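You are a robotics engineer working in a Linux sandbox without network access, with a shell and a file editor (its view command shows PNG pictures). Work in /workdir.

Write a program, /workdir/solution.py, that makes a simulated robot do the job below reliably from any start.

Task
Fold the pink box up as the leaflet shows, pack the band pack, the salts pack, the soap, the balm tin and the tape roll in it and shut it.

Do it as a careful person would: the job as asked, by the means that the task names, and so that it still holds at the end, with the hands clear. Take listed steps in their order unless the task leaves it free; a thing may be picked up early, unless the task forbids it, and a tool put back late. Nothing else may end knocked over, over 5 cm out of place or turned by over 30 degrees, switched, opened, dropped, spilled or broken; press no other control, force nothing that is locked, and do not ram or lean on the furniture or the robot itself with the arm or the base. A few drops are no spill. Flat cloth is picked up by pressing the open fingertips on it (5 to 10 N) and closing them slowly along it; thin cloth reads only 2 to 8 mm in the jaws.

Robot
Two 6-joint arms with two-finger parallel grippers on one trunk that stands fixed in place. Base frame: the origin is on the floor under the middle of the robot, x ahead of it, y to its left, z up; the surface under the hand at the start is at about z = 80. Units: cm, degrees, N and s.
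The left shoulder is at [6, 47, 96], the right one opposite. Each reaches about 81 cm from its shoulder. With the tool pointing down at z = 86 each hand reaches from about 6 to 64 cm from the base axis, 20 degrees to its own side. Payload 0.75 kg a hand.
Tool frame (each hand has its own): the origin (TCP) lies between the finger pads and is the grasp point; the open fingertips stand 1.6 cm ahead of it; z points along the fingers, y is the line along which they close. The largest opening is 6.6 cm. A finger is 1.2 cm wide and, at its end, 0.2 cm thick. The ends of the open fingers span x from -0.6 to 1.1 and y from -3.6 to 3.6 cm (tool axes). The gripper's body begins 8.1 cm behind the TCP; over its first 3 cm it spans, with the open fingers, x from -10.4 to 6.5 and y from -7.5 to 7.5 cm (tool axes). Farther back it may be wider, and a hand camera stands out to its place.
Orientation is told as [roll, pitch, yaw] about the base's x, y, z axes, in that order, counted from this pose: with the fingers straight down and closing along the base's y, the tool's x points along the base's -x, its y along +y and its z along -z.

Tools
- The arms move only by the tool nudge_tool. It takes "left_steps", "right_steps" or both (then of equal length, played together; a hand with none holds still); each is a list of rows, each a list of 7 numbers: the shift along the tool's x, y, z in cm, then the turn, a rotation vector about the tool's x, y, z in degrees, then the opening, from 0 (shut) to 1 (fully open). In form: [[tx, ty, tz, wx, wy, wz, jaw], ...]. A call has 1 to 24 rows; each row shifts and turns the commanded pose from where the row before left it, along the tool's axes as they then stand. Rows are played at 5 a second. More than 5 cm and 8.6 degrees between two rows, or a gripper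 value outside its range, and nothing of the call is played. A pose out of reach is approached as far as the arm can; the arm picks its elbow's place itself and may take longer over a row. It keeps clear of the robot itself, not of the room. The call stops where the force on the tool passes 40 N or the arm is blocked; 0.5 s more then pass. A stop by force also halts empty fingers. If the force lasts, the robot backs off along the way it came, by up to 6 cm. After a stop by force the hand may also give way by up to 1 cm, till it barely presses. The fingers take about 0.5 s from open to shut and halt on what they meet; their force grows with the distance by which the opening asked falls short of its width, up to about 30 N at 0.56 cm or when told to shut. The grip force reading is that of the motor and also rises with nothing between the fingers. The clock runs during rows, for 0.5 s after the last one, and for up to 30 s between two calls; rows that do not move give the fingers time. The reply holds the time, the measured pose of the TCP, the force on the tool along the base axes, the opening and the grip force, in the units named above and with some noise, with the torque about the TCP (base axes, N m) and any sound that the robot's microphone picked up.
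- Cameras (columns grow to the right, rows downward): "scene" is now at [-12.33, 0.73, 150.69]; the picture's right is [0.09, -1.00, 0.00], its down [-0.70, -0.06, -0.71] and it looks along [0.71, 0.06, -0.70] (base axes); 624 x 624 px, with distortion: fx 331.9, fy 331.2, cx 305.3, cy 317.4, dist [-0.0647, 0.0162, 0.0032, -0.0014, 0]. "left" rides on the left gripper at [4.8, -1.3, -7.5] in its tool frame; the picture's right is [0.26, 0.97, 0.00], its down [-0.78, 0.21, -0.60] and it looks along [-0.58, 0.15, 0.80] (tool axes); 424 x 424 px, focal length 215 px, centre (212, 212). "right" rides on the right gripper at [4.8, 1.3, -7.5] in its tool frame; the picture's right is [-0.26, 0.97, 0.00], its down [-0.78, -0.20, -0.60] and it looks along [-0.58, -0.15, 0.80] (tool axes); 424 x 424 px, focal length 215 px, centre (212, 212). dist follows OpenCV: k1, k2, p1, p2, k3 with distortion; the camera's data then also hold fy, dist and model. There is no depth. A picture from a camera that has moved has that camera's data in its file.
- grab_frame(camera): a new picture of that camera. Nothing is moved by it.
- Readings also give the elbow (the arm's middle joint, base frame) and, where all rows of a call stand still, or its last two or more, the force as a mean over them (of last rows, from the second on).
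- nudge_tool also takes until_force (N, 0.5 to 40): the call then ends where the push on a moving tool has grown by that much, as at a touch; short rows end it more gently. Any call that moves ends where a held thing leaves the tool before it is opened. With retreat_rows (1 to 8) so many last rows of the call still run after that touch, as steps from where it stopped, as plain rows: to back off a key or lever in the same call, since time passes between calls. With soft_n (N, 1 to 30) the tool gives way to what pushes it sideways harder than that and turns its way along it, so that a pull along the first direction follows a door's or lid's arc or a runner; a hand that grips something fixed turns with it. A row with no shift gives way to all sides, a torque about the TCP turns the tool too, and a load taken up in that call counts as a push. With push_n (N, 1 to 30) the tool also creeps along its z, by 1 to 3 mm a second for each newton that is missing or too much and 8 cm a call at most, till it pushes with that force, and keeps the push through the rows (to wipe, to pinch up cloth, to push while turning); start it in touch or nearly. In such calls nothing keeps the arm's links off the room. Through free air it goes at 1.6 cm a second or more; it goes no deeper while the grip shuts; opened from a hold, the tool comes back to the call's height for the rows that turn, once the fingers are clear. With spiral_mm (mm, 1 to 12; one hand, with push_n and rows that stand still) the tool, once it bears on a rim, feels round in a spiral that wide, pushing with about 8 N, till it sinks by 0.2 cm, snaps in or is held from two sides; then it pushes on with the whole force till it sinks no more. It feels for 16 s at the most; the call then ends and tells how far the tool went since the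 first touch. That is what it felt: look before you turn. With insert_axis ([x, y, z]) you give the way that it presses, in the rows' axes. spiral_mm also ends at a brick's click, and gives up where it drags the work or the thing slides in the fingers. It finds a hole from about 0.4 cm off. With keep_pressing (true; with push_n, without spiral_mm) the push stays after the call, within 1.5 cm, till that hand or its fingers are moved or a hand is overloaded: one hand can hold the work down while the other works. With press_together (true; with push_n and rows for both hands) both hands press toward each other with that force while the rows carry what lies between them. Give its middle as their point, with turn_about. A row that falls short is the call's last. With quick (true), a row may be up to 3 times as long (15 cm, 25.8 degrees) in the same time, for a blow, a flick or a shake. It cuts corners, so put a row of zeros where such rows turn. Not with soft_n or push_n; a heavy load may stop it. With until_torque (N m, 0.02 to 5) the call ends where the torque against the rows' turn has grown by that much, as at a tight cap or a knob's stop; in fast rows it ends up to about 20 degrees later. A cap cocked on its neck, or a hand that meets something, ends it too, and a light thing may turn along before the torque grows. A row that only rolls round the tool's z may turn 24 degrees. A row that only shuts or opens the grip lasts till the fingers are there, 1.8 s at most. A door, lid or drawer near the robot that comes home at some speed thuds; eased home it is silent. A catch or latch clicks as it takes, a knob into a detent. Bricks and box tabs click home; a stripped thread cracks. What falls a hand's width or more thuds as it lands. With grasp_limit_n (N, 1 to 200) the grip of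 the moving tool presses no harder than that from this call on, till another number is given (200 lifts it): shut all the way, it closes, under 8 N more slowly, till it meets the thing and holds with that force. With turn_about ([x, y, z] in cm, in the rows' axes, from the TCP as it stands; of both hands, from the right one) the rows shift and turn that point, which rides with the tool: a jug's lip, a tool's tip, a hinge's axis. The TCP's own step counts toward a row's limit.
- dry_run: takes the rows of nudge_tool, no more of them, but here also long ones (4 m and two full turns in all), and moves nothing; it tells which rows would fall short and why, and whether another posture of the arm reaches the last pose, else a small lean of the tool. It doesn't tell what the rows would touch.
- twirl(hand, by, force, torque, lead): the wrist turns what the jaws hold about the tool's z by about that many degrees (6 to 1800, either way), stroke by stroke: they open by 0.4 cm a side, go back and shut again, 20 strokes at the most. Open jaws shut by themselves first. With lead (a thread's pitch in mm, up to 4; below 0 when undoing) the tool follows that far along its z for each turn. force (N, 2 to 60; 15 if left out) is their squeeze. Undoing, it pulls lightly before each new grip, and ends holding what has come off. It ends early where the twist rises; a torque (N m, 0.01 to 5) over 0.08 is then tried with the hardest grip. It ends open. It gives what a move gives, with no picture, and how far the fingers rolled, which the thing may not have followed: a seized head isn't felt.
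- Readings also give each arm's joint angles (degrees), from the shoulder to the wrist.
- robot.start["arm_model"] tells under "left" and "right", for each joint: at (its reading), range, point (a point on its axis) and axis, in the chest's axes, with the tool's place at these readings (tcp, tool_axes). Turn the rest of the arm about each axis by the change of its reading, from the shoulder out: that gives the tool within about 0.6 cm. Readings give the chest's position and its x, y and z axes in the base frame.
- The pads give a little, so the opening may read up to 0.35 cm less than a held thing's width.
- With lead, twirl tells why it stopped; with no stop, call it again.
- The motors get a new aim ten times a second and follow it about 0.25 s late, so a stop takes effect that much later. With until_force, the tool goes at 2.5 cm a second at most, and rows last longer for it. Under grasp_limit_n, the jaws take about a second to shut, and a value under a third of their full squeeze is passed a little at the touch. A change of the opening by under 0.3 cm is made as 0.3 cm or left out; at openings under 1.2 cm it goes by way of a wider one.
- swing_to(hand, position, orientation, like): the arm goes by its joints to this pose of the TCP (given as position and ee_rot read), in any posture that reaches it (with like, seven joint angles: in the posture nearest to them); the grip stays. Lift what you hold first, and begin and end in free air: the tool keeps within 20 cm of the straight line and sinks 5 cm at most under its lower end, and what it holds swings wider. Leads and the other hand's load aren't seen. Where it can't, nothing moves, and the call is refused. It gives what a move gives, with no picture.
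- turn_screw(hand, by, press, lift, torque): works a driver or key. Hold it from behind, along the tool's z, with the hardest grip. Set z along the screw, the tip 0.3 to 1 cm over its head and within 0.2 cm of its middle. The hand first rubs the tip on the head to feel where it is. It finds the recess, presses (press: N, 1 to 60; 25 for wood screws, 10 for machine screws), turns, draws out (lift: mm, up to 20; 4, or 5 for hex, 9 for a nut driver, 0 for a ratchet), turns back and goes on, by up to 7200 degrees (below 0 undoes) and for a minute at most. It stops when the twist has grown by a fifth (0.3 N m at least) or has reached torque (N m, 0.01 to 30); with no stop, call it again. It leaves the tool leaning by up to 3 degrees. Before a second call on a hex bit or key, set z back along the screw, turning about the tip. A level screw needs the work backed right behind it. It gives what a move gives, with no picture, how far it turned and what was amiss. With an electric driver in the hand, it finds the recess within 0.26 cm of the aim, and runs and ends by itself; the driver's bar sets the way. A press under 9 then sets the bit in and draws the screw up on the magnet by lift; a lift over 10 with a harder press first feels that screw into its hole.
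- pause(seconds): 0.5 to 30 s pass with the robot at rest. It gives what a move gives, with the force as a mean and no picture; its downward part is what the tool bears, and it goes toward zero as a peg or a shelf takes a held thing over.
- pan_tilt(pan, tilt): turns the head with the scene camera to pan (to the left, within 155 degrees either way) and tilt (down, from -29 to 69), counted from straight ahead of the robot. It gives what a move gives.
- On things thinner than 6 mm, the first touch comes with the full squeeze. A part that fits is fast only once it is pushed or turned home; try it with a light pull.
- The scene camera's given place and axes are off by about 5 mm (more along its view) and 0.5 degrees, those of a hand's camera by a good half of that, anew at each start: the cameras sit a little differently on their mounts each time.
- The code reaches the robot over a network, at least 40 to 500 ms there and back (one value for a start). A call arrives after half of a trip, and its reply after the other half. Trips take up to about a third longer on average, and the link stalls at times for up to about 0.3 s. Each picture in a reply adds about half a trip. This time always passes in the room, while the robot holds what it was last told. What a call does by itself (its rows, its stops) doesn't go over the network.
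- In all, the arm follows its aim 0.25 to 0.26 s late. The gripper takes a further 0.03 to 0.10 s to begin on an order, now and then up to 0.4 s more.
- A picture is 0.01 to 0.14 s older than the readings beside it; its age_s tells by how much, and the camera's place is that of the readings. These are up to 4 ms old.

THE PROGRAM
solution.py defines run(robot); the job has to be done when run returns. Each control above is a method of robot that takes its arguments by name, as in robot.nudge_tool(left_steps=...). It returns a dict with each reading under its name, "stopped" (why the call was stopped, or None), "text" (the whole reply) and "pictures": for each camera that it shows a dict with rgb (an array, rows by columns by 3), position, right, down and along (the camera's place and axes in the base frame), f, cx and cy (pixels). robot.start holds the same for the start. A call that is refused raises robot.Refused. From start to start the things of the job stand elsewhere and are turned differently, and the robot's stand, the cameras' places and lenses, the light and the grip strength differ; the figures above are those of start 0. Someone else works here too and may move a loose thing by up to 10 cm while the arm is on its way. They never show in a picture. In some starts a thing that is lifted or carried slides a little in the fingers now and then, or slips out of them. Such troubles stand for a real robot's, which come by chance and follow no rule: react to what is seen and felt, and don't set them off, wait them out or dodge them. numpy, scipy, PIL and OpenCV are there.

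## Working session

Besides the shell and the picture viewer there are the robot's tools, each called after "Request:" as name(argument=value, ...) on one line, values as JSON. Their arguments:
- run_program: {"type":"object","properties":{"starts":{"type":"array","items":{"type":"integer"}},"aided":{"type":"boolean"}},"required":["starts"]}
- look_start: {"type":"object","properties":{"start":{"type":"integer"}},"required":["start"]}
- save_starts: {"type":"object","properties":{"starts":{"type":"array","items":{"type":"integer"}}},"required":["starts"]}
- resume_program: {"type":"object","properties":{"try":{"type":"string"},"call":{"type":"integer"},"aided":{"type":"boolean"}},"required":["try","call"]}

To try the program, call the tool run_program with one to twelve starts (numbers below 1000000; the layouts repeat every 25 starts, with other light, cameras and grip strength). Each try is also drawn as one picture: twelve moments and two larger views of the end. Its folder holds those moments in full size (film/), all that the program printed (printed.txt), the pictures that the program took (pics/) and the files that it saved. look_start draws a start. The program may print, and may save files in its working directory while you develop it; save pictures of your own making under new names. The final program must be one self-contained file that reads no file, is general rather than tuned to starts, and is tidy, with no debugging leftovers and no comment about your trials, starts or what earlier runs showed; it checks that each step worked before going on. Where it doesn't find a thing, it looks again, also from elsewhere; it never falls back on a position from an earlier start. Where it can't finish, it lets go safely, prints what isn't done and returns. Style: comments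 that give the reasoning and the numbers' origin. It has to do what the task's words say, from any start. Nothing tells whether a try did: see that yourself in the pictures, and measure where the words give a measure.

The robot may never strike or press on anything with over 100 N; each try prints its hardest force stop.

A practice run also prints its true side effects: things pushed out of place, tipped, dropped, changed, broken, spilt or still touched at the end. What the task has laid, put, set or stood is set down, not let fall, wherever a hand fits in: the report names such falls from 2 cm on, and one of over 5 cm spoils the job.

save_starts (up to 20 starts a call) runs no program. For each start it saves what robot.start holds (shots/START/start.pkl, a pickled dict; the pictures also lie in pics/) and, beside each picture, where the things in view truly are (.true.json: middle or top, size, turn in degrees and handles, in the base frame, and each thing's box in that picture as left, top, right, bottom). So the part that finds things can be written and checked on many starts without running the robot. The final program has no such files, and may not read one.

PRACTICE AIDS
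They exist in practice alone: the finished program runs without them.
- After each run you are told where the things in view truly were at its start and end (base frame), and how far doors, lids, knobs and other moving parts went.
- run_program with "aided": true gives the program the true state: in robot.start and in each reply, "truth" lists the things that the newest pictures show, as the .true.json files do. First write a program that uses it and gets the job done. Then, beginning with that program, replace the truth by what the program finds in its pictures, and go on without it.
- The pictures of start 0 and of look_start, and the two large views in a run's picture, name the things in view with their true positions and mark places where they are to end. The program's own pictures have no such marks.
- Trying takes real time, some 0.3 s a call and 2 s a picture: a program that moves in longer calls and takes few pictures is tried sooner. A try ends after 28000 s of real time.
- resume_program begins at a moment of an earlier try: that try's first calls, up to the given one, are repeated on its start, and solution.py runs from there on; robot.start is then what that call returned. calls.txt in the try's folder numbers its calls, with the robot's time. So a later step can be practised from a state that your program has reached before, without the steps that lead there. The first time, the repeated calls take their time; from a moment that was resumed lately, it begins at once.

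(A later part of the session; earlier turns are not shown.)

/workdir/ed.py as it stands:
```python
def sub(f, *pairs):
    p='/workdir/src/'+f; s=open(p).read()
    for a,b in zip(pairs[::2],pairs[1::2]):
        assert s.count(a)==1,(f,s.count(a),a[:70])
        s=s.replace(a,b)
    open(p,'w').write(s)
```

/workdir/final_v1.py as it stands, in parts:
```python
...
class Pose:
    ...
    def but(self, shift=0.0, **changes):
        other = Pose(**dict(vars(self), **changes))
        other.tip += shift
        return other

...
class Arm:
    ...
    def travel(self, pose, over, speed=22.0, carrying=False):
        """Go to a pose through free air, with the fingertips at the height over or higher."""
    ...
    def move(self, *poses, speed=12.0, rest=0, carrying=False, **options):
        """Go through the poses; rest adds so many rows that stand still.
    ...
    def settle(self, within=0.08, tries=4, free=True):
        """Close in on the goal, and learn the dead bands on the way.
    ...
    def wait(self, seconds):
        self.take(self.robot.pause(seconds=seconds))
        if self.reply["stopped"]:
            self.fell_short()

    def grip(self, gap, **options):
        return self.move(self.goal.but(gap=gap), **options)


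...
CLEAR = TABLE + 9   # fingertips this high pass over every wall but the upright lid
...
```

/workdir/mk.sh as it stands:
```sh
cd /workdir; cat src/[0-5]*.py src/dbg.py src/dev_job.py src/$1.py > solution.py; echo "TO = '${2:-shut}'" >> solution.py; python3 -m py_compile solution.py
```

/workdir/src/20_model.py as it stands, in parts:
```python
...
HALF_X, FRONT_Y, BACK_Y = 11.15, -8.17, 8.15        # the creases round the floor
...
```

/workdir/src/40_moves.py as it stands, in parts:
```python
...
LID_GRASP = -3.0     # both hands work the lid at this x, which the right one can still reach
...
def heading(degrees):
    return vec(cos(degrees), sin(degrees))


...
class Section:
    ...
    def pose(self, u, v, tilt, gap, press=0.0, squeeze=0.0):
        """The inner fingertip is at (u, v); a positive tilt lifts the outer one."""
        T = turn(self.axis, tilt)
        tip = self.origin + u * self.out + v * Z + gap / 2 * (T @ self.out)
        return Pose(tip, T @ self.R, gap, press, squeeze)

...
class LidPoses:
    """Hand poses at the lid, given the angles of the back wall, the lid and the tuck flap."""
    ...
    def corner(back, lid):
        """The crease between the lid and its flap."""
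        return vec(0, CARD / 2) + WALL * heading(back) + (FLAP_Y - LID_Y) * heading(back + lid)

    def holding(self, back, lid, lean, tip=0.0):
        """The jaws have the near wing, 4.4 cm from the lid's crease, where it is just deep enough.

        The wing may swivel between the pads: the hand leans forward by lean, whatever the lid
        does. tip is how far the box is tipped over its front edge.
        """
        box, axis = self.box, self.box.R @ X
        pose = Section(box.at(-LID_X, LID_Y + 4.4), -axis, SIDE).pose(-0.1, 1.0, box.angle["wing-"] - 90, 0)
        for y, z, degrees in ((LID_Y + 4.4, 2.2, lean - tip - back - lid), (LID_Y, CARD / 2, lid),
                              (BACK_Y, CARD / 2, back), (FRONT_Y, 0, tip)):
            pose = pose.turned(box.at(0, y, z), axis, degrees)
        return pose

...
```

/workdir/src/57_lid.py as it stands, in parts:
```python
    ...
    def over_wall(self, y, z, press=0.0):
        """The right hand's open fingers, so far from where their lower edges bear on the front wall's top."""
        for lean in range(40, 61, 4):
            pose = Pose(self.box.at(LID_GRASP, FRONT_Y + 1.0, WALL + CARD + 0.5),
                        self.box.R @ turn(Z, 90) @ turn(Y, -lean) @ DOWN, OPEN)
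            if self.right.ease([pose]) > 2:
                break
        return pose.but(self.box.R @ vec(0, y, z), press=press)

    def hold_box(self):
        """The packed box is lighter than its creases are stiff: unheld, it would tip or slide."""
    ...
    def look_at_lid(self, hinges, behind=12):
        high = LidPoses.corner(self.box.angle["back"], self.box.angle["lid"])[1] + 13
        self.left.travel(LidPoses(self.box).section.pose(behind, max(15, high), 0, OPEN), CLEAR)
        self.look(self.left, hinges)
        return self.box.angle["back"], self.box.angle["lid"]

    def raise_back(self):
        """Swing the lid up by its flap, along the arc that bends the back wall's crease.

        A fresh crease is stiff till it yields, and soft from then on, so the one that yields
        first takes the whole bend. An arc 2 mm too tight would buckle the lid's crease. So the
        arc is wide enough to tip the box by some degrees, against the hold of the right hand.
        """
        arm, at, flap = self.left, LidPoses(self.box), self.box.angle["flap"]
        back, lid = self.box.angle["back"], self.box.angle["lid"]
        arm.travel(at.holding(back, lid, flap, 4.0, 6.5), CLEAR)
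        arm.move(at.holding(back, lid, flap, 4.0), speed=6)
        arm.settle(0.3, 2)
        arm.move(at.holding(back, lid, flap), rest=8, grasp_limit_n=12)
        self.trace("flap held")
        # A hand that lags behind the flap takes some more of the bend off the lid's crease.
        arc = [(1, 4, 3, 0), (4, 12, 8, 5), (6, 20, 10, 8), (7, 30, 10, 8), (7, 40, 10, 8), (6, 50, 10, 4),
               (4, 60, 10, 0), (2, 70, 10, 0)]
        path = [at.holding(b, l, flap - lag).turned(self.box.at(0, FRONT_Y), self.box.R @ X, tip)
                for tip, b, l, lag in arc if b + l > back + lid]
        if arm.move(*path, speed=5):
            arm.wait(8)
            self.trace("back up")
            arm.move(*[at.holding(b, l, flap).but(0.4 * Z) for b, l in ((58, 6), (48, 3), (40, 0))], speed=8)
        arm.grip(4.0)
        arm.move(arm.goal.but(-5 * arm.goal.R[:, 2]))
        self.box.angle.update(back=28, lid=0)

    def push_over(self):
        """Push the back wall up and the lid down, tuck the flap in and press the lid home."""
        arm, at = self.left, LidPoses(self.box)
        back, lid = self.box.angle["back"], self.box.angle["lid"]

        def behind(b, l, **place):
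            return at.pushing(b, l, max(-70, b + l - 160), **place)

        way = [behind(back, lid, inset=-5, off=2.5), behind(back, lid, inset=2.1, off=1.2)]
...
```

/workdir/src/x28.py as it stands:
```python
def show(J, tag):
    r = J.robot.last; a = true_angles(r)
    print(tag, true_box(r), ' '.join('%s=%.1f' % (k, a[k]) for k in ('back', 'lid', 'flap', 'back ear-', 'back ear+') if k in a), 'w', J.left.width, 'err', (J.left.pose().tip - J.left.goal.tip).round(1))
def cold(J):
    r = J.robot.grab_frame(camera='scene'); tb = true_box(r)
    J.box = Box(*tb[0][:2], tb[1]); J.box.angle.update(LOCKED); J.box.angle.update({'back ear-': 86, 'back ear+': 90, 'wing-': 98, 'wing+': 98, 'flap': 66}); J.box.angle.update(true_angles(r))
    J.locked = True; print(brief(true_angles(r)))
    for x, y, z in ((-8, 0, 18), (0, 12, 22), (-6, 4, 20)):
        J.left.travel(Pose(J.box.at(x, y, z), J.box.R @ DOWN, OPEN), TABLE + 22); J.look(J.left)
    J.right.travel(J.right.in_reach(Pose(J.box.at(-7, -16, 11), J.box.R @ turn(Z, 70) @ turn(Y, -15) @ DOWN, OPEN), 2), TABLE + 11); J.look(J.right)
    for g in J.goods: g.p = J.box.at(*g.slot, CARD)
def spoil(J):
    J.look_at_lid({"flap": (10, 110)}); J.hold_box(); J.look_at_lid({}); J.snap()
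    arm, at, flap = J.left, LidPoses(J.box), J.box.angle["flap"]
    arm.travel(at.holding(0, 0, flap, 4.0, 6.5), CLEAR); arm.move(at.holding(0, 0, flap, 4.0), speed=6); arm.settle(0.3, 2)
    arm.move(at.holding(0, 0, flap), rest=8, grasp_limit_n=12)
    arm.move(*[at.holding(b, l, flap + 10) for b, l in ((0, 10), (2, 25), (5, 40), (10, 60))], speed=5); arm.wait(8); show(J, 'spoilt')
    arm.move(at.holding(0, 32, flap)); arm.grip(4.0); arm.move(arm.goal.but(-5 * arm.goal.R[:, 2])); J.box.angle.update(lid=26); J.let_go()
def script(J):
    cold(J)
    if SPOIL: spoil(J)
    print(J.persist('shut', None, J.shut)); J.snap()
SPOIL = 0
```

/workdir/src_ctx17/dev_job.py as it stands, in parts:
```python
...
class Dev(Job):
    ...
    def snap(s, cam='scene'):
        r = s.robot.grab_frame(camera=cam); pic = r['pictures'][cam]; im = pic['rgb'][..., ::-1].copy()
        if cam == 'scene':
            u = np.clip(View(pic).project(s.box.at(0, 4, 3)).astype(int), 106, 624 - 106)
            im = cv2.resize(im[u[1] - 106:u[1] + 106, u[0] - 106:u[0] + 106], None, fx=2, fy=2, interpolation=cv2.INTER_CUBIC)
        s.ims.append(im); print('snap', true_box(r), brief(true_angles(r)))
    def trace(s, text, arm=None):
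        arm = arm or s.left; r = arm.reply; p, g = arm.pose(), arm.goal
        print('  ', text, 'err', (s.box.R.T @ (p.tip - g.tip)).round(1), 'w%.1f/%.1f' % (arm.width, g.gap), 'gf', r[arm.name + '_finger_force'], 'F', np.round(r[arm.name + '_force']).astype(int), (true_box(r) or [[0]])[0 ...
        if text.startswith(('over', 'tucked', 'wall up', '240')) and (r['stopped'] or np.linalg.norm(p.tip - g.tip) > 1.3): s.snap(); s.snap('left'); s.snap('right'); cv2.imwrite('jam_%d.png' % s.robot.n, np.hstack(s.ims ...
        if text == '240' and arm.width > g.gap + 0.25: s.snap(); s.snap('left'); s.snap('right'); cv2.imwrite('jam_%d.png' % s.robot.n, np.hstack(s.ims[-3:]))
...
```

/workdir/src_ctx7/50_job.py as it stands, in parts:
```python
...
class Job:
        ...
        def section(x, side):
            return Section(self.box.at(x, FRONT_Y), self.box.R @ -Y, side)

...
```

```bash
cd /workdir; python3 - <<'E'
from ed import sub
sub('40_moves.py', '-axis, SIDE)', '-axis)')
s=open('src/57_lid.py').read()
a=s.index('    def raise_back'); b=s.index('    def push_over')
s=s[:a]+'''    def raise_back(self):
        """Swing the lid up by its near wing, along the arc that bends the back wall's crease.

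        A fresh crease is stiff till it yields, and soft from then on, so the one that yields
        first takes the whole bend. This grip has twice the leverage on the wall's crease that
        it has on the lid's. An arc too tight would still buckle the lid's, so the arc is wide
        enough to tip the box by some degrees, against the hold of the right hand.
        """
        arm, at = self.left, LidPoses(self.box)
        back, lid = self.box.angle["back"], self.box.angle["lid"]
        grasp = at.holding(back, lid, -10)
        arm.travel(grasp.but(-5 * grasp.R[:, 2], gap=4.0), CLEAR)
        arm.move(grasp.but(gap=4.0), speed=6)
        arm.settle(0.2, 2)
        arm.move(grasp, rest=8, grasp_limit_n=12)
        self.trace("wing held")
        arc = [(4, 2, -6, 2), (12, 5, 0, 4), (22, 7, 8, 5), (34, 8, 16, 5), (46, 8, 23, 4), (60, 8, 28, 3)]
        if arm.move(*[at.holding(max(b, back), max(l, lid - b / 3), lean, tip) for b, l, lean, tip in arc], speed=4):
            arm.wait(8)
            self.trace("back up")
            arm.move(at.holding(48, 4, 22), at.holding(34, 0, 14), speed=5)
        arm.grip(4.0)
        arm.move(arm.goal.but(-6 * arm.goal.R[:, 2]))
        self.box.angle.update(back=26, lid=0)

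'''+s[b:]
open('src/57_lid.py','w').write(s)
s=open('src/x28.py').read()
s=s.replace("def spoil(J):","""def by_flap(at, back, lid, flap, gap=0.0, up=0.0):
    way = back + lid + flap
    mid = at.corner(back, lid) + (1.4 + up) * heading(way)
    return at.section.pose(*(mid - gap / 2 * heading(way - 90)), way - 90, gap)
def spoil(J):""").replace('at.holding(','by_flap(at, ')
a=s.index('def script')
s=s[:a]+'''def script(J):
    cold(J)
    if SPOIL: spoil(J)
    J.look_at_lid({"back": (0, 75), "lid": (-15, 66), "flap": (10, 110)} if SPOIL else {"flap": (10, 110)}); J.hold_box(); J.look_at_lid({})
    t0 = J.trace
    def tr(text, arm=None):
        t0(text, arm); J.snap(); show(J, text)
        if text == 'wing held': J.snap('left')
    J.trace = tr
    J.raise_back(); J.snap(); show(J, 'after')
    print(J.look_at_lid({"back": (0, 50), "lid": (-6, 50)}))
SPOIL = 0
'''
open('src/x28.py','w').write(s)
E
grep -n "def holding" -A10 final_v1.py; sh mk.sh x28
```

```text
1138:    def holding(self, back, lid, flap, gap=0.0, up=2.0):
1139-        """The jaws have the flap by its faces, with their tips so far from its crease."""
1140-        tilt = back + lid + flap - 90
1141-        inner = self.corner(back, lid) + up * heading(tilt + 90) - gap / 2 * heading(tilt)
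1142-        return self.section.pose(*inner, tilt, gap)
1143-
1144-    def pushing(self, back, lid, tilt, gap=OPEN, inset=3.35, off=0.0, press=0.0):
1145-        """The outer fingertip is on the lid's outer face, at inset from the flap's crease."""
1146-        outer = (self.corner(back, lid) - inset * heading(back + lid)
1147-                 + (CARD / 2 + off) * heading(back + lid - 90))
1148-        return self.section.pose(*(outer - gap * heading(tilt)), tilt, gap, press)
--
1636:        def holding(box, side):
1637-            return Section(box.at(-HALF_X, 0), box.R @ -X, side).pose(0, 2.8, 0, 0)
1638-
1639-        side = max((1, -1), key=lambda s: arm.ease([holding(b, s) for b in (self.box, goal)]))
1640-        arm.travel(holding(self.box, side).but(5 * Z, gap=OPEN), CLEAR)
1641-        self.look(arm, {} if self.locked else {"side-": (50, 105)})
1642-        start, end = holding(self.box, side), holding(goal, side)
1643-        lean = self.box.R @ -X * 3.8 * cos(self.box.angle["side-"])
1644-        arm.move(start.but(lean + 3.5 * Z, gap=5), start.but(lean, gap=5))
1645-        arm.move(start, speed=4, rest=4, grasp_limit_n=14)
1646-        # Lifted a little, the box rubs on the bench with its own weight only.
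```

Request:
run_program(starts=[])

```text
refused: 1 to 12 whole numbers below 1000000
```

```bash
cd /workdir; sed -i 's/gap=0.0, up=0.0):/gap=0.0, up=2.0):/; s/(1.4 + up) \* heading/up * heading/' src/x28.py; sh mk.sh x28
```

```text
(no output)
```

Request:
resume_program(try="097_start504", call=691, aided=true)

```text
start 504: the program ran to its end; ended at 1291 s after 49 calls; force stops 0; side effects: kit box roll is still touched; picture: runs/103_start504/film.png
truly, at the start (base frame, cm): pink box middle [51.1, 28.3, 80.1], turned -13.0 degrees; band pack middle [52.9, 1.3, 81.5], turned -87.0 degrees; pink box inside top [51.1, 28.5, 80.3], turned -13.0 degrees; salts pack middle [45.5, 1.4, 81.6], turned -94.0 degrees; soap middle [38.2, 1.3, 81.3], turned -88.0 degrees; balm tin middle [49.4, -8.6, 81.3], turned -90.0 degrees; tape roll middle [40.9, -8.6, 81.6], turned -90.0 degrees; dark goods tray middle [45.4, -3.4, 80.5], turned -90.0 degrees; pink box left front ear middle [35.4, 20.9, 80.1], turned to -0.0 degrees (shut 90.0, open 0.0); pink box left side middle [37.8, 31.3, 80.1], turned to 0.0 degrees (shut 90.0, open 0.0); pink box front wall middle [48.7, 17.9, 80.1], turned to -0.0 degrees (shut 90.0, open 0.0); pink box wall top middle [48.1, 15.2, 80.1], turned to -0.0 degrees (shut 90.0, open 0.0); pink box inner wall middle [47.5, 12.6, 80.1], turned to -0.0 degrees (shut 90.0, open 0.0); add key middle [63.1, -5.5, 85.9], slid to -0.0 (shut 0.0, open 0.2); start key middle [63.1, -9.5, 85.9], slid to -0.0 (shut 0.0, open 0.2); pink box left back ear middle [40.2, 41.6, 80.1], turned to 0.0 degrees (shut 90.0, open 0.0)
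truly, at the end (base frame, cm): pink box middle [40.5, 21.9, 80.1], turned 0.0 degrees; band pack middle [35.7, 25.2, 81.4], turned -1.0 degrees; pink box inside top [40.5, 22.1, 80.3], turned 0.0 degrees; salts pack middle [35.0, 19.6, 81.5], turned 0.0 degrees; soap middle [44.2, 25.2, 81.3], turned -1.0 degrees; balm tin middle [40.9, 19.8, 81.2], turned -47.0 degrees; tape roll middle [47.0, 19.2, 81.6], turned -39.0 degrees; pink box wall top middle [40.4, 14.0, 85.0], turned to 95.0 degrees (shut 90.0, open 0.0); pink box front wall middle [40.4, 13.7, 82.6], turned to 89.4 degrees (shut 90.0, open 0.0); pink box left side middle [29.3, 22.0, 82.6], turned to 89.8 degrees (shut 90.0, open 0.0); pink box lid flap middle [40.7, 47.7, 91.4], turned to 67.7 degrees (shut 90.0, open 0.0); pink box right side middle [51.6, 21.8, 82.6], turned to 89.8 degrees (shut 90.0, open 0.0); pink box left back ear middle [32.1, 29.9, 82.6], turned to 87.3 degrees (shut 90.0, open 0.0); pink box lid middle [40.6, 41.3, 85.7], turned to 7.1 degrees (shut 90.0, open 0.0); pink box left lid wing middle [30.1, 40.7, 87.5], turned to 95.4 degrees (shut 90.0, open 0.0); pink box back wall middle [40.5, 32.3, 81.1], turned to 21.9 degrees (shut 90.0, open 0.0)
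truly, parts that move: pink box left front ear turns from 90 (shut) to 0 (open) degrees: -0 at the start, -0 to 89.6 on the way, 89.6 at the end; pink box left side turns from 90 (shut) to 0 (open) degrees: 0 at the start, 0 to 91.6 on the way, 89.8 at the end; pink box front wall turns from 90 (shut) to 0 (open) degrees: -0 at the start, -0 to 90.5 on the way, 89.4 at the end; pink box wall top turns from 90 (shut) to 0 (open) degrees: -0 at the start, -0 to 95 on the way, 95 at the end; pink box inner wall turns from 90 (shut) to 0 (open) degrees: -0 at the start, -0 to 87.5 on the way, 84.1 at the end; add key slides from 0 (shut) to 2 (open) mm: -0 at the start, -0 to -0 on the way, -0 at the end; start key slides from 0 (shut) to 2 (open) mm: -0 at the start, -0 to -0 on the way, -0 at the end; pink box left back ear turns from 90 (shut) to 0 (open) degrees: 0 at the start, 0 to 87.3 on the way, 87.3 at the end
```

```bash
cd /workdir; cat runs/103_start504/printed.txt | cut -c1-220 | grep -v '^ *$'
```

```text
side-=92 top=92 backE-=80 inner=88 front=89 backE+=94 side+=89 wing-=99
   sync l
look 7 l s224/258 h173/194 box [40.1 22.1] -0.3 ([-0.2  0.1])  | ERR 
look 10 l s265/287 h147/155 box [40.2 22.2] -0.5 ([-0.1  0.2])  | ERR 
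look 13 l s251/275 h173/193 box [40.2 22.2] -0.6 ([-0.1  0.2])  | ERR 
   sync r
look 19 r s238/256 h132/160 box [40.5 22.1] 0.1 ([0.2 0.1])  | ERR 
look 22 l s249/266 h74/75 box [40.2 22.1] -0.6 ([-0.1  0.1]) flap=67 | ERR 
look 25 r s260/277 h152/187 box [40.4 22.2] -0.4 ([0.1 0.2])  | ERR 
   clamped err [-0.  -0.3 -0.2] w6.4/6.6 gf 0.0 F [ 4  5 21] [40.3, 22.0] 
look 32 l s200/217 h73/75 box [40.3 22.2] -0.7 ([-0.   0.2])  | ERR 
   wing held err [ 0.2 -0.1  0. ] w0.4/0.0 gf 0.0 F [-1  2 -3] [40.3, 22.0] top=94 wing-=100
snap ([40.3, 21.9, 80.1], -1.0, 0) top=94 wing-=99 front=90 backE-=80 side-=92 flap=68 side+=90
wing held ([40.3, 21.9, 80.1], -1.0, 0) back=-0.0 lid=0.0 flap=67.7 back ear-=80.5 w 0.44 err [ 0.2 -0.1  0. ]
snap ([40.3, 21.9, 80.1], -1.0, 0) top=94 wing-=99 front=90 inner=85 backE-=80 side-=92 flap=68
   back up err [0.4 0.4 0.1] w0.3/0.0 gf 13.2 F [-6  8 -1] [40.6, 22.0] top=95 inner=84 backE-=87 lid=15 side-=90 back=54
snap ([40.6, 22.0, 80.5], -1.0, 2) wing-=96 top=95 front=90 inner=84 backE-=87 lid=15 side-=90 back=54 flap=68 side+=90
back up ([40.6, 22.0, 80.5], -1.0, 2) back=54.2 lid=14.6 flap=67.7 back ear-=87.2 w 0.29 err [0.4 0.4 0.1]
snap ([40.5, 21.9, 80.1], 0.0, 0) top=95 front=89 inner=84 wing-=95 backE-=87 side-=90 lid=7 back=22 flap=68
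after ([40.5, 21.9, 80.1], 0.0, 0) back=21.9 lid=7.1 flap=67.7 back ear-=87.3 w 3.95 err [ 0.  -0.2  0. ]
look 49 l s184/219 h64/77 box [40.4 22.1] -0.6 ([-0.1  0.2]) lid=8 back=22 | ERR backE-=-6
(np.float64(22.05964993140378), np.float64(7.610176395728155))
```

View /workdir/runs/103_start504/sheet.png

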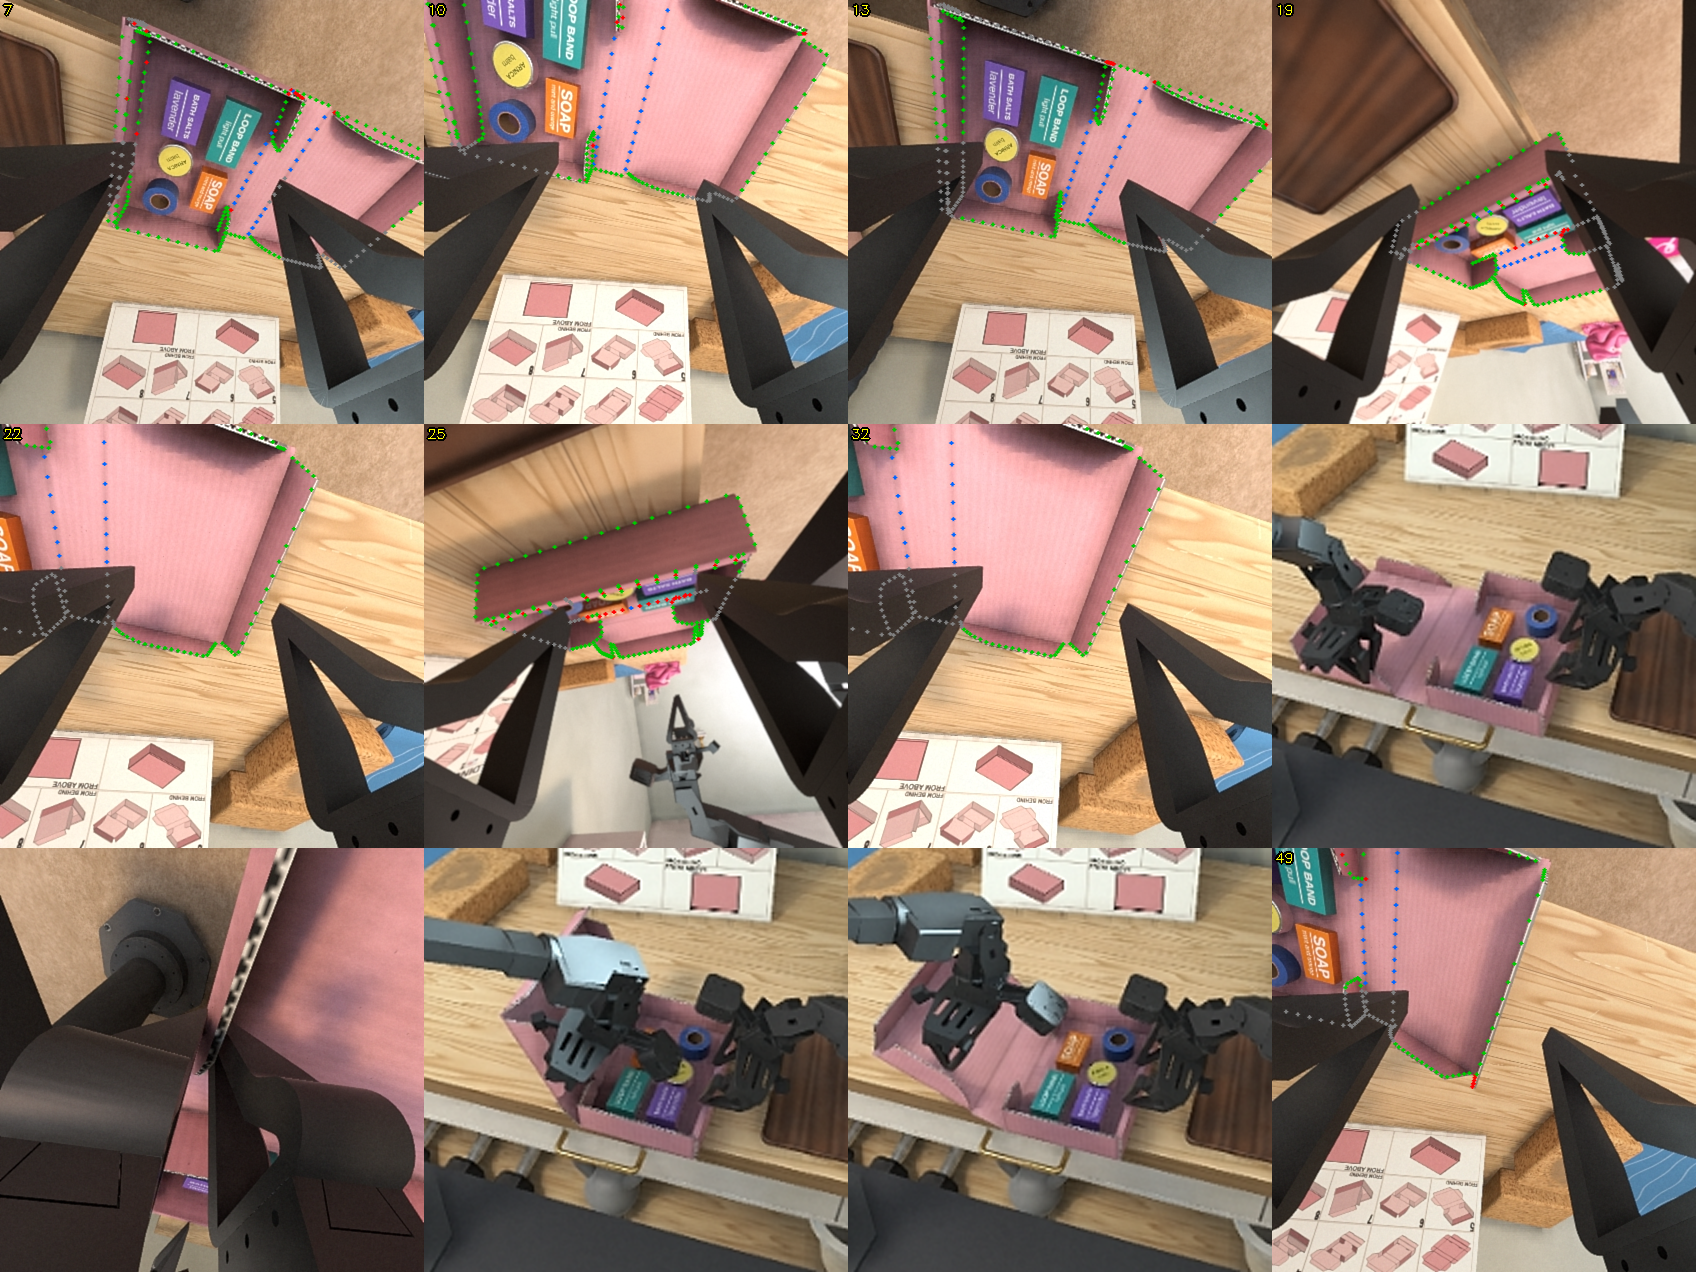

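```bash
cd /workdir; sed -i 's/^SPOIL = 0/SPOIL = 1/' src/x28.py; cat >> src/x28.py <<'E'
E
python3 - <<'E'
s=open('/workdir/src/x28.py').read()
s=s.replace('''    print(J.look_at_lid({"back": (0, 50), "lid": (-6, 50)}))
''','''    print(J.look_at_lid({"back": (0, 50), "lid": (-6, 50)}))
    J.trace = t0; J.push_over(); J.snap()
''')
open('/workdir/src/x28.py','w').write(s)
E
sh mk.sh x28
```

```text
(no output)
```

Request:
resume_program(try="097_start504", call=691, aided=true)

```text
start 504: the program ran to its end; ended at 1403 s after 101 calls; force stops 0; side effects: none; picture: runs/104_start504/film.png
truly, at the start (base frame, cm): pink box middle [51.1, 28.3, 80.1], turned -13.0 degrees; band pack middle [52.9, 1.3, 81.5], turned -87.0 degrees; pink box inside top [51.1, 28.5, 80.3], turned -13.0 degrees; salts pack middle [45.5, 1.4, 81.6], turned -94.0 degrees; soap middle [38.2, 1.3, 81.3], turned -88.0 degrees; balm tin middle [49.4, -8.6, 81.3], turned -90.0 degrees; tape roll middle [40.9, -8.6, 81.6], turned -90.0 degrees; dark goods tray middle [45.4, -3.4, 80.5], turned -90.0 degrees; pink box left front ear middle [35.4, 20.9, 80.1], turned to -0.0 degrees (shut 90.0, open 0.0); pink box left side middle [37.8, 31.3, 80.1], turned to 0.0 degrees (shut 90.0, open 0.0); pink box front wall middle [48.7, 17.9, 80.1], turned to -0.0 degrees (shut 90.0, open 0.0); pink box wall top middle [48.1, 15.2, 80.1], turned to -0.0 degrees (shut 90.0, open 0.0); pink box inner wall middle [47.5, 12.6, 80.1], turned to -0.0 degrees (shut 90.0, open 0.0); add key middle [63.1, -5.5, 85.9], slid to -0.0 (shut 0.0, open 0.2); start key middle [63.1, -9.5, 85.9], slid to -0.0 (shut 0.0, open 0.2); pink box left back ear middle [40.2, 41.6, 80.1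], turned to 0.0 degrees (shut 90.0, open 0.0)
truly, at the end (base frame, cm): pink box middle [40.1, 19.8, 80.2], turned 1.0 degrees; band pack middle [35.2, 23.1, 81.4], turned 1.0 degrees; pink box inside top [40.1, 20.0, 80.3], turned 1.0 degrees; salts pack middle [34.7, 17.4, 81.5], turned 2.0 degrees; soap middle [44.1, 22.5, 81.3], turned 0.0 degrees; balm tin middle [40.7, 17.2, 81.3], turned -46.0 degrees; tape roll middle [47.2, 16.6, 81.6], turned -38.0 degrees; pink box wall top middle [40.3, 12.0, 85.0], turned to 95.0 degrees (shut 90.0, open 0.0); pink box front wall middle [40.3, 11.7, 82.6], turned to 89.4 degrees (shut 90.0, open 0.0); pink box left side middle [28.9, 19.6, 82.6], turned to 90.0 degrees (shut 90.0, open 0.0); pink box left back ear middle [31.5, 27.9, 82.6], turned to 81.4 degrees (shut 90.0, open 0.0); pink box right side middle [51.2, 20.1, 82.6], turned to 89.8 degrees (shut 90.0, open 0.0); pink box right back ear middle [48.3, 27.6, 82.6], turned to 94.4 degrees (shut 90.0, open 0.0); pink box back wall middle [39.9, 30.5, 80.2], turned to 2.0 degrees (shut 90.0, open 0.0); pink box left lid wing middle [29.2, 38.6, 85.9], turned to 96.9 degrees (shut 90.0, open 0.0); dark goods tray middle [45.4, -3.5, 80.5], turned -90.0 degrees
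truly, parts that move: pink box left front ear turns from 90 (shut) to 0 (open) degrees: -0 at the start, -0 to 89.6 on the way, 89.6 at the end; pink box left side turns from 90 (shut) to 0 (open) degrees: 0 at the start, 0 to 91.6 on the way, 90 at the end; pink box front wall turns from 90 (shut) to 0 (open) degrees: -0 at the start, -0 to 90.4 on the way, 89.4 at the end; pink box wall top turns from 90 (shut) to 0 (open) degrees: -0 at the start, -0 to 95.2 on the way, 95 at the end; pink box inner wall turns from 90 (shut) to 0 (open) degrees: -0 at the start, -0 to 87.5 on the way, 83.9 at the end; add key slides from 0 (shut) to 2 (open) mm: -0 at the start, -0 to -0 on the way, -0 at the end; start key slides from 0 (shut) to 2 (open) mm: -0 at the start, -0 to -0 on the way, -0 at the end; pink box left back ear turns from 90 (shut) to 0 (open) degrees: 0 at the start, 0 to 81.4 on the way, 81.4 at the end
```

```bash
cd /workdir; cat runs/104_start504/printed.txt | cut -c1-220 | grep -v '^ *$' | tail -n +9
```

```text
look 25 r s258/278 h149/185 box [40.3 22.2] -0.4 ([0.  0.2])  | ERR 
   clamped err [-0.  -0.2 -0.1] w6.4/6.6 gf 0.1 F [-1 -5 22] [40.3, 22.0] top=94 side-=92
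look 32 l s195/213 h69/73 box [40.3 22.2] -0.8 ([-0.   0.2])  | ERR 
snap ([40.3, 22.0, 80.2], 0.0, 0) top=94 front=90 side-=92 flap=68 wing-=99 side+=90 backE-=80 wing+=99
spoilt ([40.2, 22.0, 80.1], 0.0, 0) back=11.4 lid=57.4 flap=78.7 w 0.23 err [0.3 0.1 0.2]
look 53 l s258/277 h55/73 box [40.2 22.2] -0.6 ([-0.   0.2]) flap=70 lid=24 back=3 | ERR 
look 56 r s261/278 h149/202 box [40.2 22.2] -0.4 ([0.  0.2])  | ERR 
   clamped err [-0.3 -0.2 -0.4] w6.4/6.6 gf 0.0 F [ 8 12 19] [40.2, 21.8] top=95 side-=90 flap=67 lid=27
look 63 l s194/215 h56/76 box [40.2 22.1] -0.4 ([-0.   0.3])  | ERR 
   wing held err [ 0.  -0.2  0.2] w0.3/0.0 gf 10.5 F [7 0 1] [40.2, 21.8] top=95 lid=27 side-=90 back=-0 flap=67
snap ([40.2, 21.8, 80.2], 0.0, 0) wing-=99 top=95 front=89 backE-=81 lid=27 side-=90 flap=67 side+=90
wing held ([40.2, 21.8, 80.2], 0.0, 0) back=-0.0 lid=27.3 flap=67.4 back ear-=81.1 w 0.34 err [ 0.  -0.2  0.2]
snap ([40.2, 21.8, 80.2], 0.0, 0) wing-=98 top=95 inner=84 front=89 frontE-=90 backE-=81 lid=27 side-=90
   back up err [0.  0.4 0.1] w0.3/0.0 gf 14.4 F [-8  8  1] [40.4, 21.8] wing-=95 top=95 inner=84 lid=57 side-=90 back=17
snap ([40.4, 21.8, 81.6], 0.0, 10) wing-=95 top=95 inner=84 front=89 backE-=81 frontE-=90 lid=57 side-=90 back=17
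back up ([40.4, 21.8, 81.6], 0.0, 10) back=17.2 lid=57.1 back ear-=81.4 w 0.32 err [0.  0.4 0.1]
snap ([40.2, 21.4, 80.2], -1.0, 0) top=95 inner=84 front=89 frontE-=90 wing-=97 side-=90 backE-=81 lid=26 back=2
after ([40.2, 21.4, 80.2], -1.0, 0) back=2.4 lid=25.6 back ear-=81.4 w 3.95 err [-0.1 -0.   0.1]
look 79 l s199/215 h64/79 box [40.1 21.6] -1.0 ([-0.1  0.2]) lid=23 back=4 | ERR 
(np.float64(3.9947549522343606), np.float64(23.254526492499412))
   over 50 err [-0.1 -0.  -0. ] w6.6/6.6 gf 1.2 F [ 8  5 -4] [40.2, 21.3] top=95 lid=47 side-=90
   over 72 err [0.  0.1 0.1] w6.5/6.6 gf 0.0 F [10  4 -2] [40.2, 21.3] top=95 side-=90 lid=67
   over 92 err [-0.1  0.1  0.2] w6.5/6.6 gf 0.0 F [ 7  2 -2] [40.2, 21.3] top=95 flap=77 side-=90 lid=71
   over 112 err [-0.1  0.2  0.1] w6.5/6.6 gf 0.2 F [ 1  1 -4] [40.2, 21.3] top=95 side-=90 back=1
   over 128 err [ 0.1  0.1 -0.1] w6.5/6.6 gf 0.0 F [-8  4  0] [40.2, 21.3] top=95 side-=90 back=1
   sync r
   tucked err [ 0.1  0.2 -0.1] w3.1/3.2 gf 0.1 F [-9 13  0] [40.1, 20.9] top=95 side-=90 back=2 lid=28
   released err [-0.1 -0.  -0.1] w3.4/3.5 gf 0.0 F [ 10 -12  -1] [40.1, 20.9] top=95 side-=90 back=2 lid=28
   down err [-0.  -0.   0.2] w5.4/5.5 gf 0.0 F [ 9 -9 -2] [40.1, 19.8] top=95 side-=90 lid=28
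   pressed err [-0.2  0.3 -0.5] w5.4/5.5 gf 0.0 F [-7  6  0] [40.1, 19.8] top=95 side-=90 lid=28
snap ([40.1, 19.8, 80.2], 1.0, 0) top=95 front=89 side-=90 backE-=81 side+=90 backE+=94 back=2 wing-=97
```

```bash
cd /workdir; grep -n "grasp_limit_n" src/[0-5]*.py; python3 - <<'E'
from ed import sub
sub('57_lid.py', 'self.box.at(LID_GRASP, FRONT_Y + 1.0,', 'self.box.at(-5, FRONT_Y + 1.0,',
 'arm.move(grasp, rest=8, grasp_limit_n=12)', 'arm.move(grasp, rest=10, grasp_limit_n=18)',
 'for b, l, lean, tip in arc], speed=4)', 'for b, l, lean, tip in arc], speed=1.5)',
 'self.box.angle.update(back=26, lid=0)', 'self.box.angle.update(back=24, lid=3)')
s=open('/workdir/src/x28.py').read()
s=s.replace('SPOIL = 1','SPOIL = 0')
open('/workdir/src/x28.py','w').write(s)
E
grep -n LID_GRASP src/[0-5]*.py; sh mk.sh x28
```

```text
src/50_job.py:147:            done = arm.move(pinned, pinned.but(squeeze=squeeze), rest=4, grasp_limit_n=12)
src/50_job.py:182:                done, rows = arm.move(*rows[:3], speed=6.5, grasp_limit_n=11), rows[3:]
src/50_job.py:185:            done = done and arm.move(*rows, speed=6.5, grasp_limit_n=pinch)
src/50_job.py:272:            done = arm.move(*ramp(arm.goal, poses[0], 2), *poses[1:], speed=6, rest=10, grasp_limit_n=9)
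src/50_job.py:363:        straddles = left.move(wide, speed=6, grasp_limit_n=200)
src/50_job.py:423:                arm.move(foot.but(squeeze=1.0), foot.but(-0.4 * Z, squeeze=1.0), speed=2, rest=8, grasp_limit_n=200)
src/50_job.py:472:        arm.move(start, speed=4, rest=4, grasp_limit_n=14)
src/50_job.py:493:                 rest=5, grasp_limit_n=6)
src/55_pack.py:151:            arm.move(pose.but(gap=0), rest=6, grasp_limit_n=GENTLE)
src/57_lid.py:46:        arm.move(grasp, rest=8, grasp_limit_n=12)
src/40_moves.py:3:LID_GRASP = -3.0     # both hands work the lid at this x, which the right one can still reach
src/40_moves.py:113:        self.box, self.section = box, Section(box.at(LID_GRASP, BACK_Y), box.R @ Y, -1)
```

Request:
resume_program(try="097_start504", call=691, aided=true)

```text
start 504: the program ran to its end; ended at 1314 s after 60 calls; force stops 0; side effects: kit box roll is still touched; picture: runs/105_start504/film.png
truly, at the start (base frame, cm): pink box middle [51.1, 28.3, 80.1], turned -13.0 degrees; band pack middle [52.9, 1.3, 81.5], turned -87.0 degrees; pink box inside top [51.1, 28.5, 80.3], turned -13.0 degrees; salts pack middle [45.5, 1.4, 81.6], turned -94.0 degrees; soap middle [38.2, 1.3, 81.3], turned -88.0 degrees; balm tin middle [49.4, -8.6, 81.3], turned -90.0 degrees; tape roll middle [40.9, -8.6, 81.6], turned -90.0 degrees; dark goods tray middle [45.4, -3.4, 80.5], turned -90.0 degrees; pink box left front ear middle [35.4, 20.9, 80.1], turned to -0.0 degrees (shut 90.0, open 0.0); pink box left side middle [37.8, 31.3, 80.1], turned to 0.0 degrees (shut 90.0, open 0.0); pink box front wall middle [48.7, 17.9, 80.1], turned to -0.0 degrees (shut 90.0, open 0.0); pink box wall top middle [48.1, 15.2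, 80.1], turned to -0.0 degrees (shut 90.0, open 0.0); pink box inner wall middle [47.5, 12.6, 80.1], turned to -0.0 degrees (shut 90.0, open 0.0); add key middle [63.1, -5.5, 85.9], slid to -0.0 (shut 0.0, open 0.2); start key middle [63.1, -9.5, 85.9], slid to -0.0 (shut 0.0, open 0.2); pink box left back ear middle [40.2, 41.6, 80.1], turned to 0.0 degrees (shut 90.0, open 0.0)
truly, at the end (base frame, cm): pink box middle [39.6, 17.5, 80.2], turned -1.0 degrees; band pack middle [34.9, 20.6, 81.4], turned -1.0 degrees; pink box inside top [39.6, 17.7, 80.3], turned -1.0 degrees; salts pack middle [34.2, 14.9, 81.5], turned 0.0 degrees; soap middle [43.4, 19.7, 81.3], turned -5.0 degrees; balm tin middle [40.2, 14.9, 81.3], turned -48.0 degrees; tape roll middle [46.1, 13.3, 81.6], turned -42.0 degrees; pink box wall top middle [39.4, 9.7, 85.0], turned to 95.2 degrees (shut 90.0, open 0.0); pink box front wall middle [39.4, 9.3, 82.6], turned to 89.4 degrees (shut 90.0, open 0.0); pink box left side middle [28.5, 17.8, 82.6], turned to 90.5 degrees (shut 90.0, open 0.0); pink box left back ear middle [31.4, 26.0, 82.6], turned to 81.1 degrees (shut 90.0, open 0.0); pink box back wall middle [39.9, 28.1, 80.2], turned to 0.0 degrees (shut 90.0, open 0.0); pink box right side middle [50.7, 17.2, 82.6], turned to 89.8 degrees (shut 90.0, open 0.0); pink box right back ear middle [48.2, 24.9, 82.6], turned to 94.4 degrees (shut 90.0, open 0.0); dark goods tray middle [45.4, -3.5, 80.5], turned -90.0 degrees; pink box lid middle [40.1, 38.2, 80.2], turned to -0.0 degrees (shut 90.0, open 0.0)
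truly, parts that move: pink box left front ear turns from 90 (shut) to 0 (open) degrees: -0 at the start, -0 to 89.6 on the way, 89.6 at the end; pink box left side turns from 90 (shut) to 0 (open) degrees: 0 at the start, 0 to 91.6 on the way, 90.5 at the end; pink box front wall turns from 90 (shut) to 0 (open) degrees: -0 at the start, -0 to 89.4 on the way, 89.4 at the end; pink box wall top turns from 90 (shut) to 0 (open) degrees: -0 at the start, -0 to 95.2 on the way, 95.2 at the end; pink box inner wall turns from 90 (shut) to 0 (open) degrees: -0 at the start, -0 to 87.5 on the way, 83.9 at the end; add key slides from 0 (shut) to 2 (open) mm: -0 at the start, -0 to -0 on the way, -0 at the end; start key slides from 0 (shut) to 2 (open) mm: -0 at the start, -0 to -0 on the way, -0 at the end; pink box left back ear turns from 90 (shut) to 0 (open) degrees: 0 at the start, 0 to 81.1 on the way, 81.1 at the end
```

```bash
cd /workdir; cat runs/105_start504/printed.txt | cut -c1-220 | grep -v '^ *$' | tail -n +9
```

```text
look 25 r s258/276 h154/189 box [40.4 22.2] -0.4 ([0.1 0.2])  | ERR 
   clamped err [-0.2 -0.1 -0.5] w6.5/6.6 gf 0.1 F [ 4  8 16] [40.2, 21.8] 
look 32 l s185/209 h65/73 box [40.2 22.1] -0.3 ([0.  0.3])  | ERR 
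   wing held err [-0.1  0.  -0.1] w0.2/0.0 gf 17.6 F [ 8 -1  0] [40.2, 21.8] top=95
snap ([40.2, 21.8, 80.2], 0.0, 0) wing-=98 top=95 front=89 backE-=80 side-=92 flap=68 side+=90
wing held ([40.2, 21.8, 80.2], 0.0, 0) back=-0.0 lid=0.0 flap=67.7 back ear-=80.5 w 0.21 err [-0.1  0.  -0.1]
snap ([40.2, 21.8, 80.2], 0.0, 0) wing-=98 top=95 inner=84 front=89 backE-=80 side-=92 flap=68
   back up err [0.3 0.1 0.2] w0.2/0.0 gf 16.6 F [-6  8  1] [40.4, 17.0] side-=90 inner=84 top=95 lid=12 back=12
snap ([40.4, 17.0, 82.0], -1.0, 13) wing-=97 side-=90 inner=84 front=89 top=95 backE-=81 lid=12 back=12 flap=68
back up ([40.4, 17.0, 82.0], -1.0, 13) back=12.2 lid=12.0 flap=67.7 back ear-=81.1 w 0.21 err [0.3 0.1 0.2]
snap ([39.7, 18.4, 81.7], -2.0, 11) inner=84 front=89 top=95 wing-=98 side-=90 backE-=81 back=-3 flap=68
after ([39.7, 18.4, 81.7], -2.0, 11) back=-2.7 lid=-0.4 flap=67.7 back ear-=81.1 w 4.03 err [-0.  -0.2  0. ]
BADLOOK 50 l s116/209 h49/79 box [40.2 18.3] -2.8 ([0.5 0. ]) lid=-6 back=19 | ERR back=22
BADLOOK 53 l s111/206 h60/85 box [40.1 18.3] -2.5 ([0.4 0.1]) lid=-5 back=18 | ERR back=21
BADLOOK 56 l s98/236 h44/116 box [39.8 23. ] -1.5 ([0.2 5.5]) lid=-6 back=3 | ERR lid=-6
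BADLOOK 59 l s77/241 h66/157 box [39.8 23.9] -1.5 ([0.2 6.4]) lid=-6 back=2 | ERR lid=-6
Traceback (most recent call last):
  File "solution.py", line 2316, in run
    try: script(J)
         ~~~~~~^^^
  File "solution.py", line 2352, in script
    print(J.look_at_lid({"back": (0, 50), "lid": (-6, 50)}))
          ~~~~~~~~~~~~~^^^^^^^^^^^^^^^^^^^^^^^^^^^^^^^^^^^^
  File "solution.py", line 2015, in look_at_lid
    self.look(self.left, hinges)
    ~~~~~~~~~^^^^^^^^^^^^^^^^^^^
  File "solution.py", line 1263, in look
    raise Trouble("the box does not look as it should")
<run_path>.Trouble: the box does not look as it should
```

```bash
cd /workdir; sed -n '/def chock/,/def push_over/p' final_v1.py; sed -n '/def close_lid/,/def shut/p' final_v1.py; grep -n "self.right" final_v1.py | tail -12
```

```text
    def chock(self, y, z):
        """The right hand's open fingertips, as a stop before the front wall."""
        for lean in (40, 44, 48, 52):
            # The gripper's body sinks as the hand leans.
            pose = Pose(self.box.at(LID_GRASP, FRONT_Y, 2.8 + 0.12 * (lean - 40)),
                        self.box.R @ turn(Z, 90) @ turn(Y, -lean) @ DOWN, OPEN)
            if self.right.ease([pose]) > 2:
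                break
        return pose.but(self.box.R @ vec(0, y, z))

    def look_at_lid(self, hinges, behind=12):
        high = LidPoses.corner(self.box.angle["back"], self.box.angle["lid"])[1] + 13
        self.left.travel(LidPoses(self.box).section.pose(behind, max(15, high), 0, OPEN), CLEAR)
        self.look(self.left, hinges)
        return self.box.angle["back"], self.box.angle["lid"]

    def raise_back(self):
        """Swing the lid up by its flap, along the arc that bends the back wall's crease.

        A fresh crease is stiff till it yields, and soft from then on, so the one that yields
        first takes the whole bend. An arc 2 mm too tight would buckle the lid's crease, while
        one too wide just lifts the box's back a little, and the goods' weight bends the right one.
        """
        arm, at, flap = self.left, LidPoses(self.box), self.box.angle["flap"]
        back, lid = self.box.angle["back"], self.box.angle["lid"]
        arm.travel(at.holding(back, lid, flap, 4.0, 6.5), CLEAR)
        arm.move(at.holding(back, lid, flap, 4.0), speed=6)
        arm.settle(0.3, 2)
        arm.move(at.holding(back, lid, flap), rest=3, grasp_limit_n=12)
        arc = [(6, 6), (12, 10)] + [(b, 10) for b in range(20, 71, 10)]
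        path = [at.holding(b, l, flap).but(self.box.R @ vec(0, 1 - b / 70, np.interp(b, (0, 20, 70), (0, 1.1, 0.6))))
                for b, l in [(back, lid)] + arc if b >= back]
        if arm.move(*path, speed=5):
            arm.wait(8)
            arm.move(*[at.holding(b, l, flap).but(0.4 * Z) for b, l in ((58, 6), (48, 3), (40, 0))], speed=8)
        arm.grip(4.0)
        arm.move(arm.goal.but(-5 * arm.goal.R[:, 2]))
        self.box.angle.update(back=28, lid=0)

    def push_over(self):
    def close_lid(self):
        right = self.right
        anywhere = {"back": (0, 75), "lid": (-15, 66), "flap": (10, 110)}
        self.look_at_lid(anywhere if self.box.angle["back"] > 10 else {"flap": (10, 110)})
        right.travel(self.chock(-5, 6.2), TABLE + 9)
        self.look(right)
        right.move(self.chock(-1.8, 0))
        right.settle(0.2, 2)
        right.move(self.chock(-0.3, 0), speed=3)
        back = self.look_at_lid({})[0]
        if back < 18:
            self.raise_back()
            back = self.look_at_lid({"back": (0, 50), "lid": (-6, 50)})[0]
        if back < 12:
            raise Trouble("the back wall does not stay up")
        self.push_over()
        # The rim of the open box looks much like a shut lid, but the goods give it away.
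        views = self.view(), self.view(self.left)
        if any(good.find(view, within=5) for good in self.goods for view in views):
            raise Trouble("the lid has sprung open again")
        self.box.angle.update(back=90, lid=90, flap=88)

    def shut(self):
1529:        left, right = self.left, self.right
1615:            if self.left.clicks + self.right.clicks:
1682:        for arm, y in ((self.left, self.box.p[1]), (self.left, 6), (self.right, -14), (self.right, -28)):
1686:                if seen or x == 44 and arm is self.right:
1687:                    self.right.travel(PARKED, TABLE + 16)
1893:        left, right = self.left, self.right
1958:            if self.right.ease([pose]) > 2:
2012:        self.right.move(self.chock(-4, 1.2))
2013:        self.right.travel(PARKED, TABLE + 6)
2042:        right = self.right
2077:        for arm in (self.right, self.left):
2086:                if arm is self.right:
```

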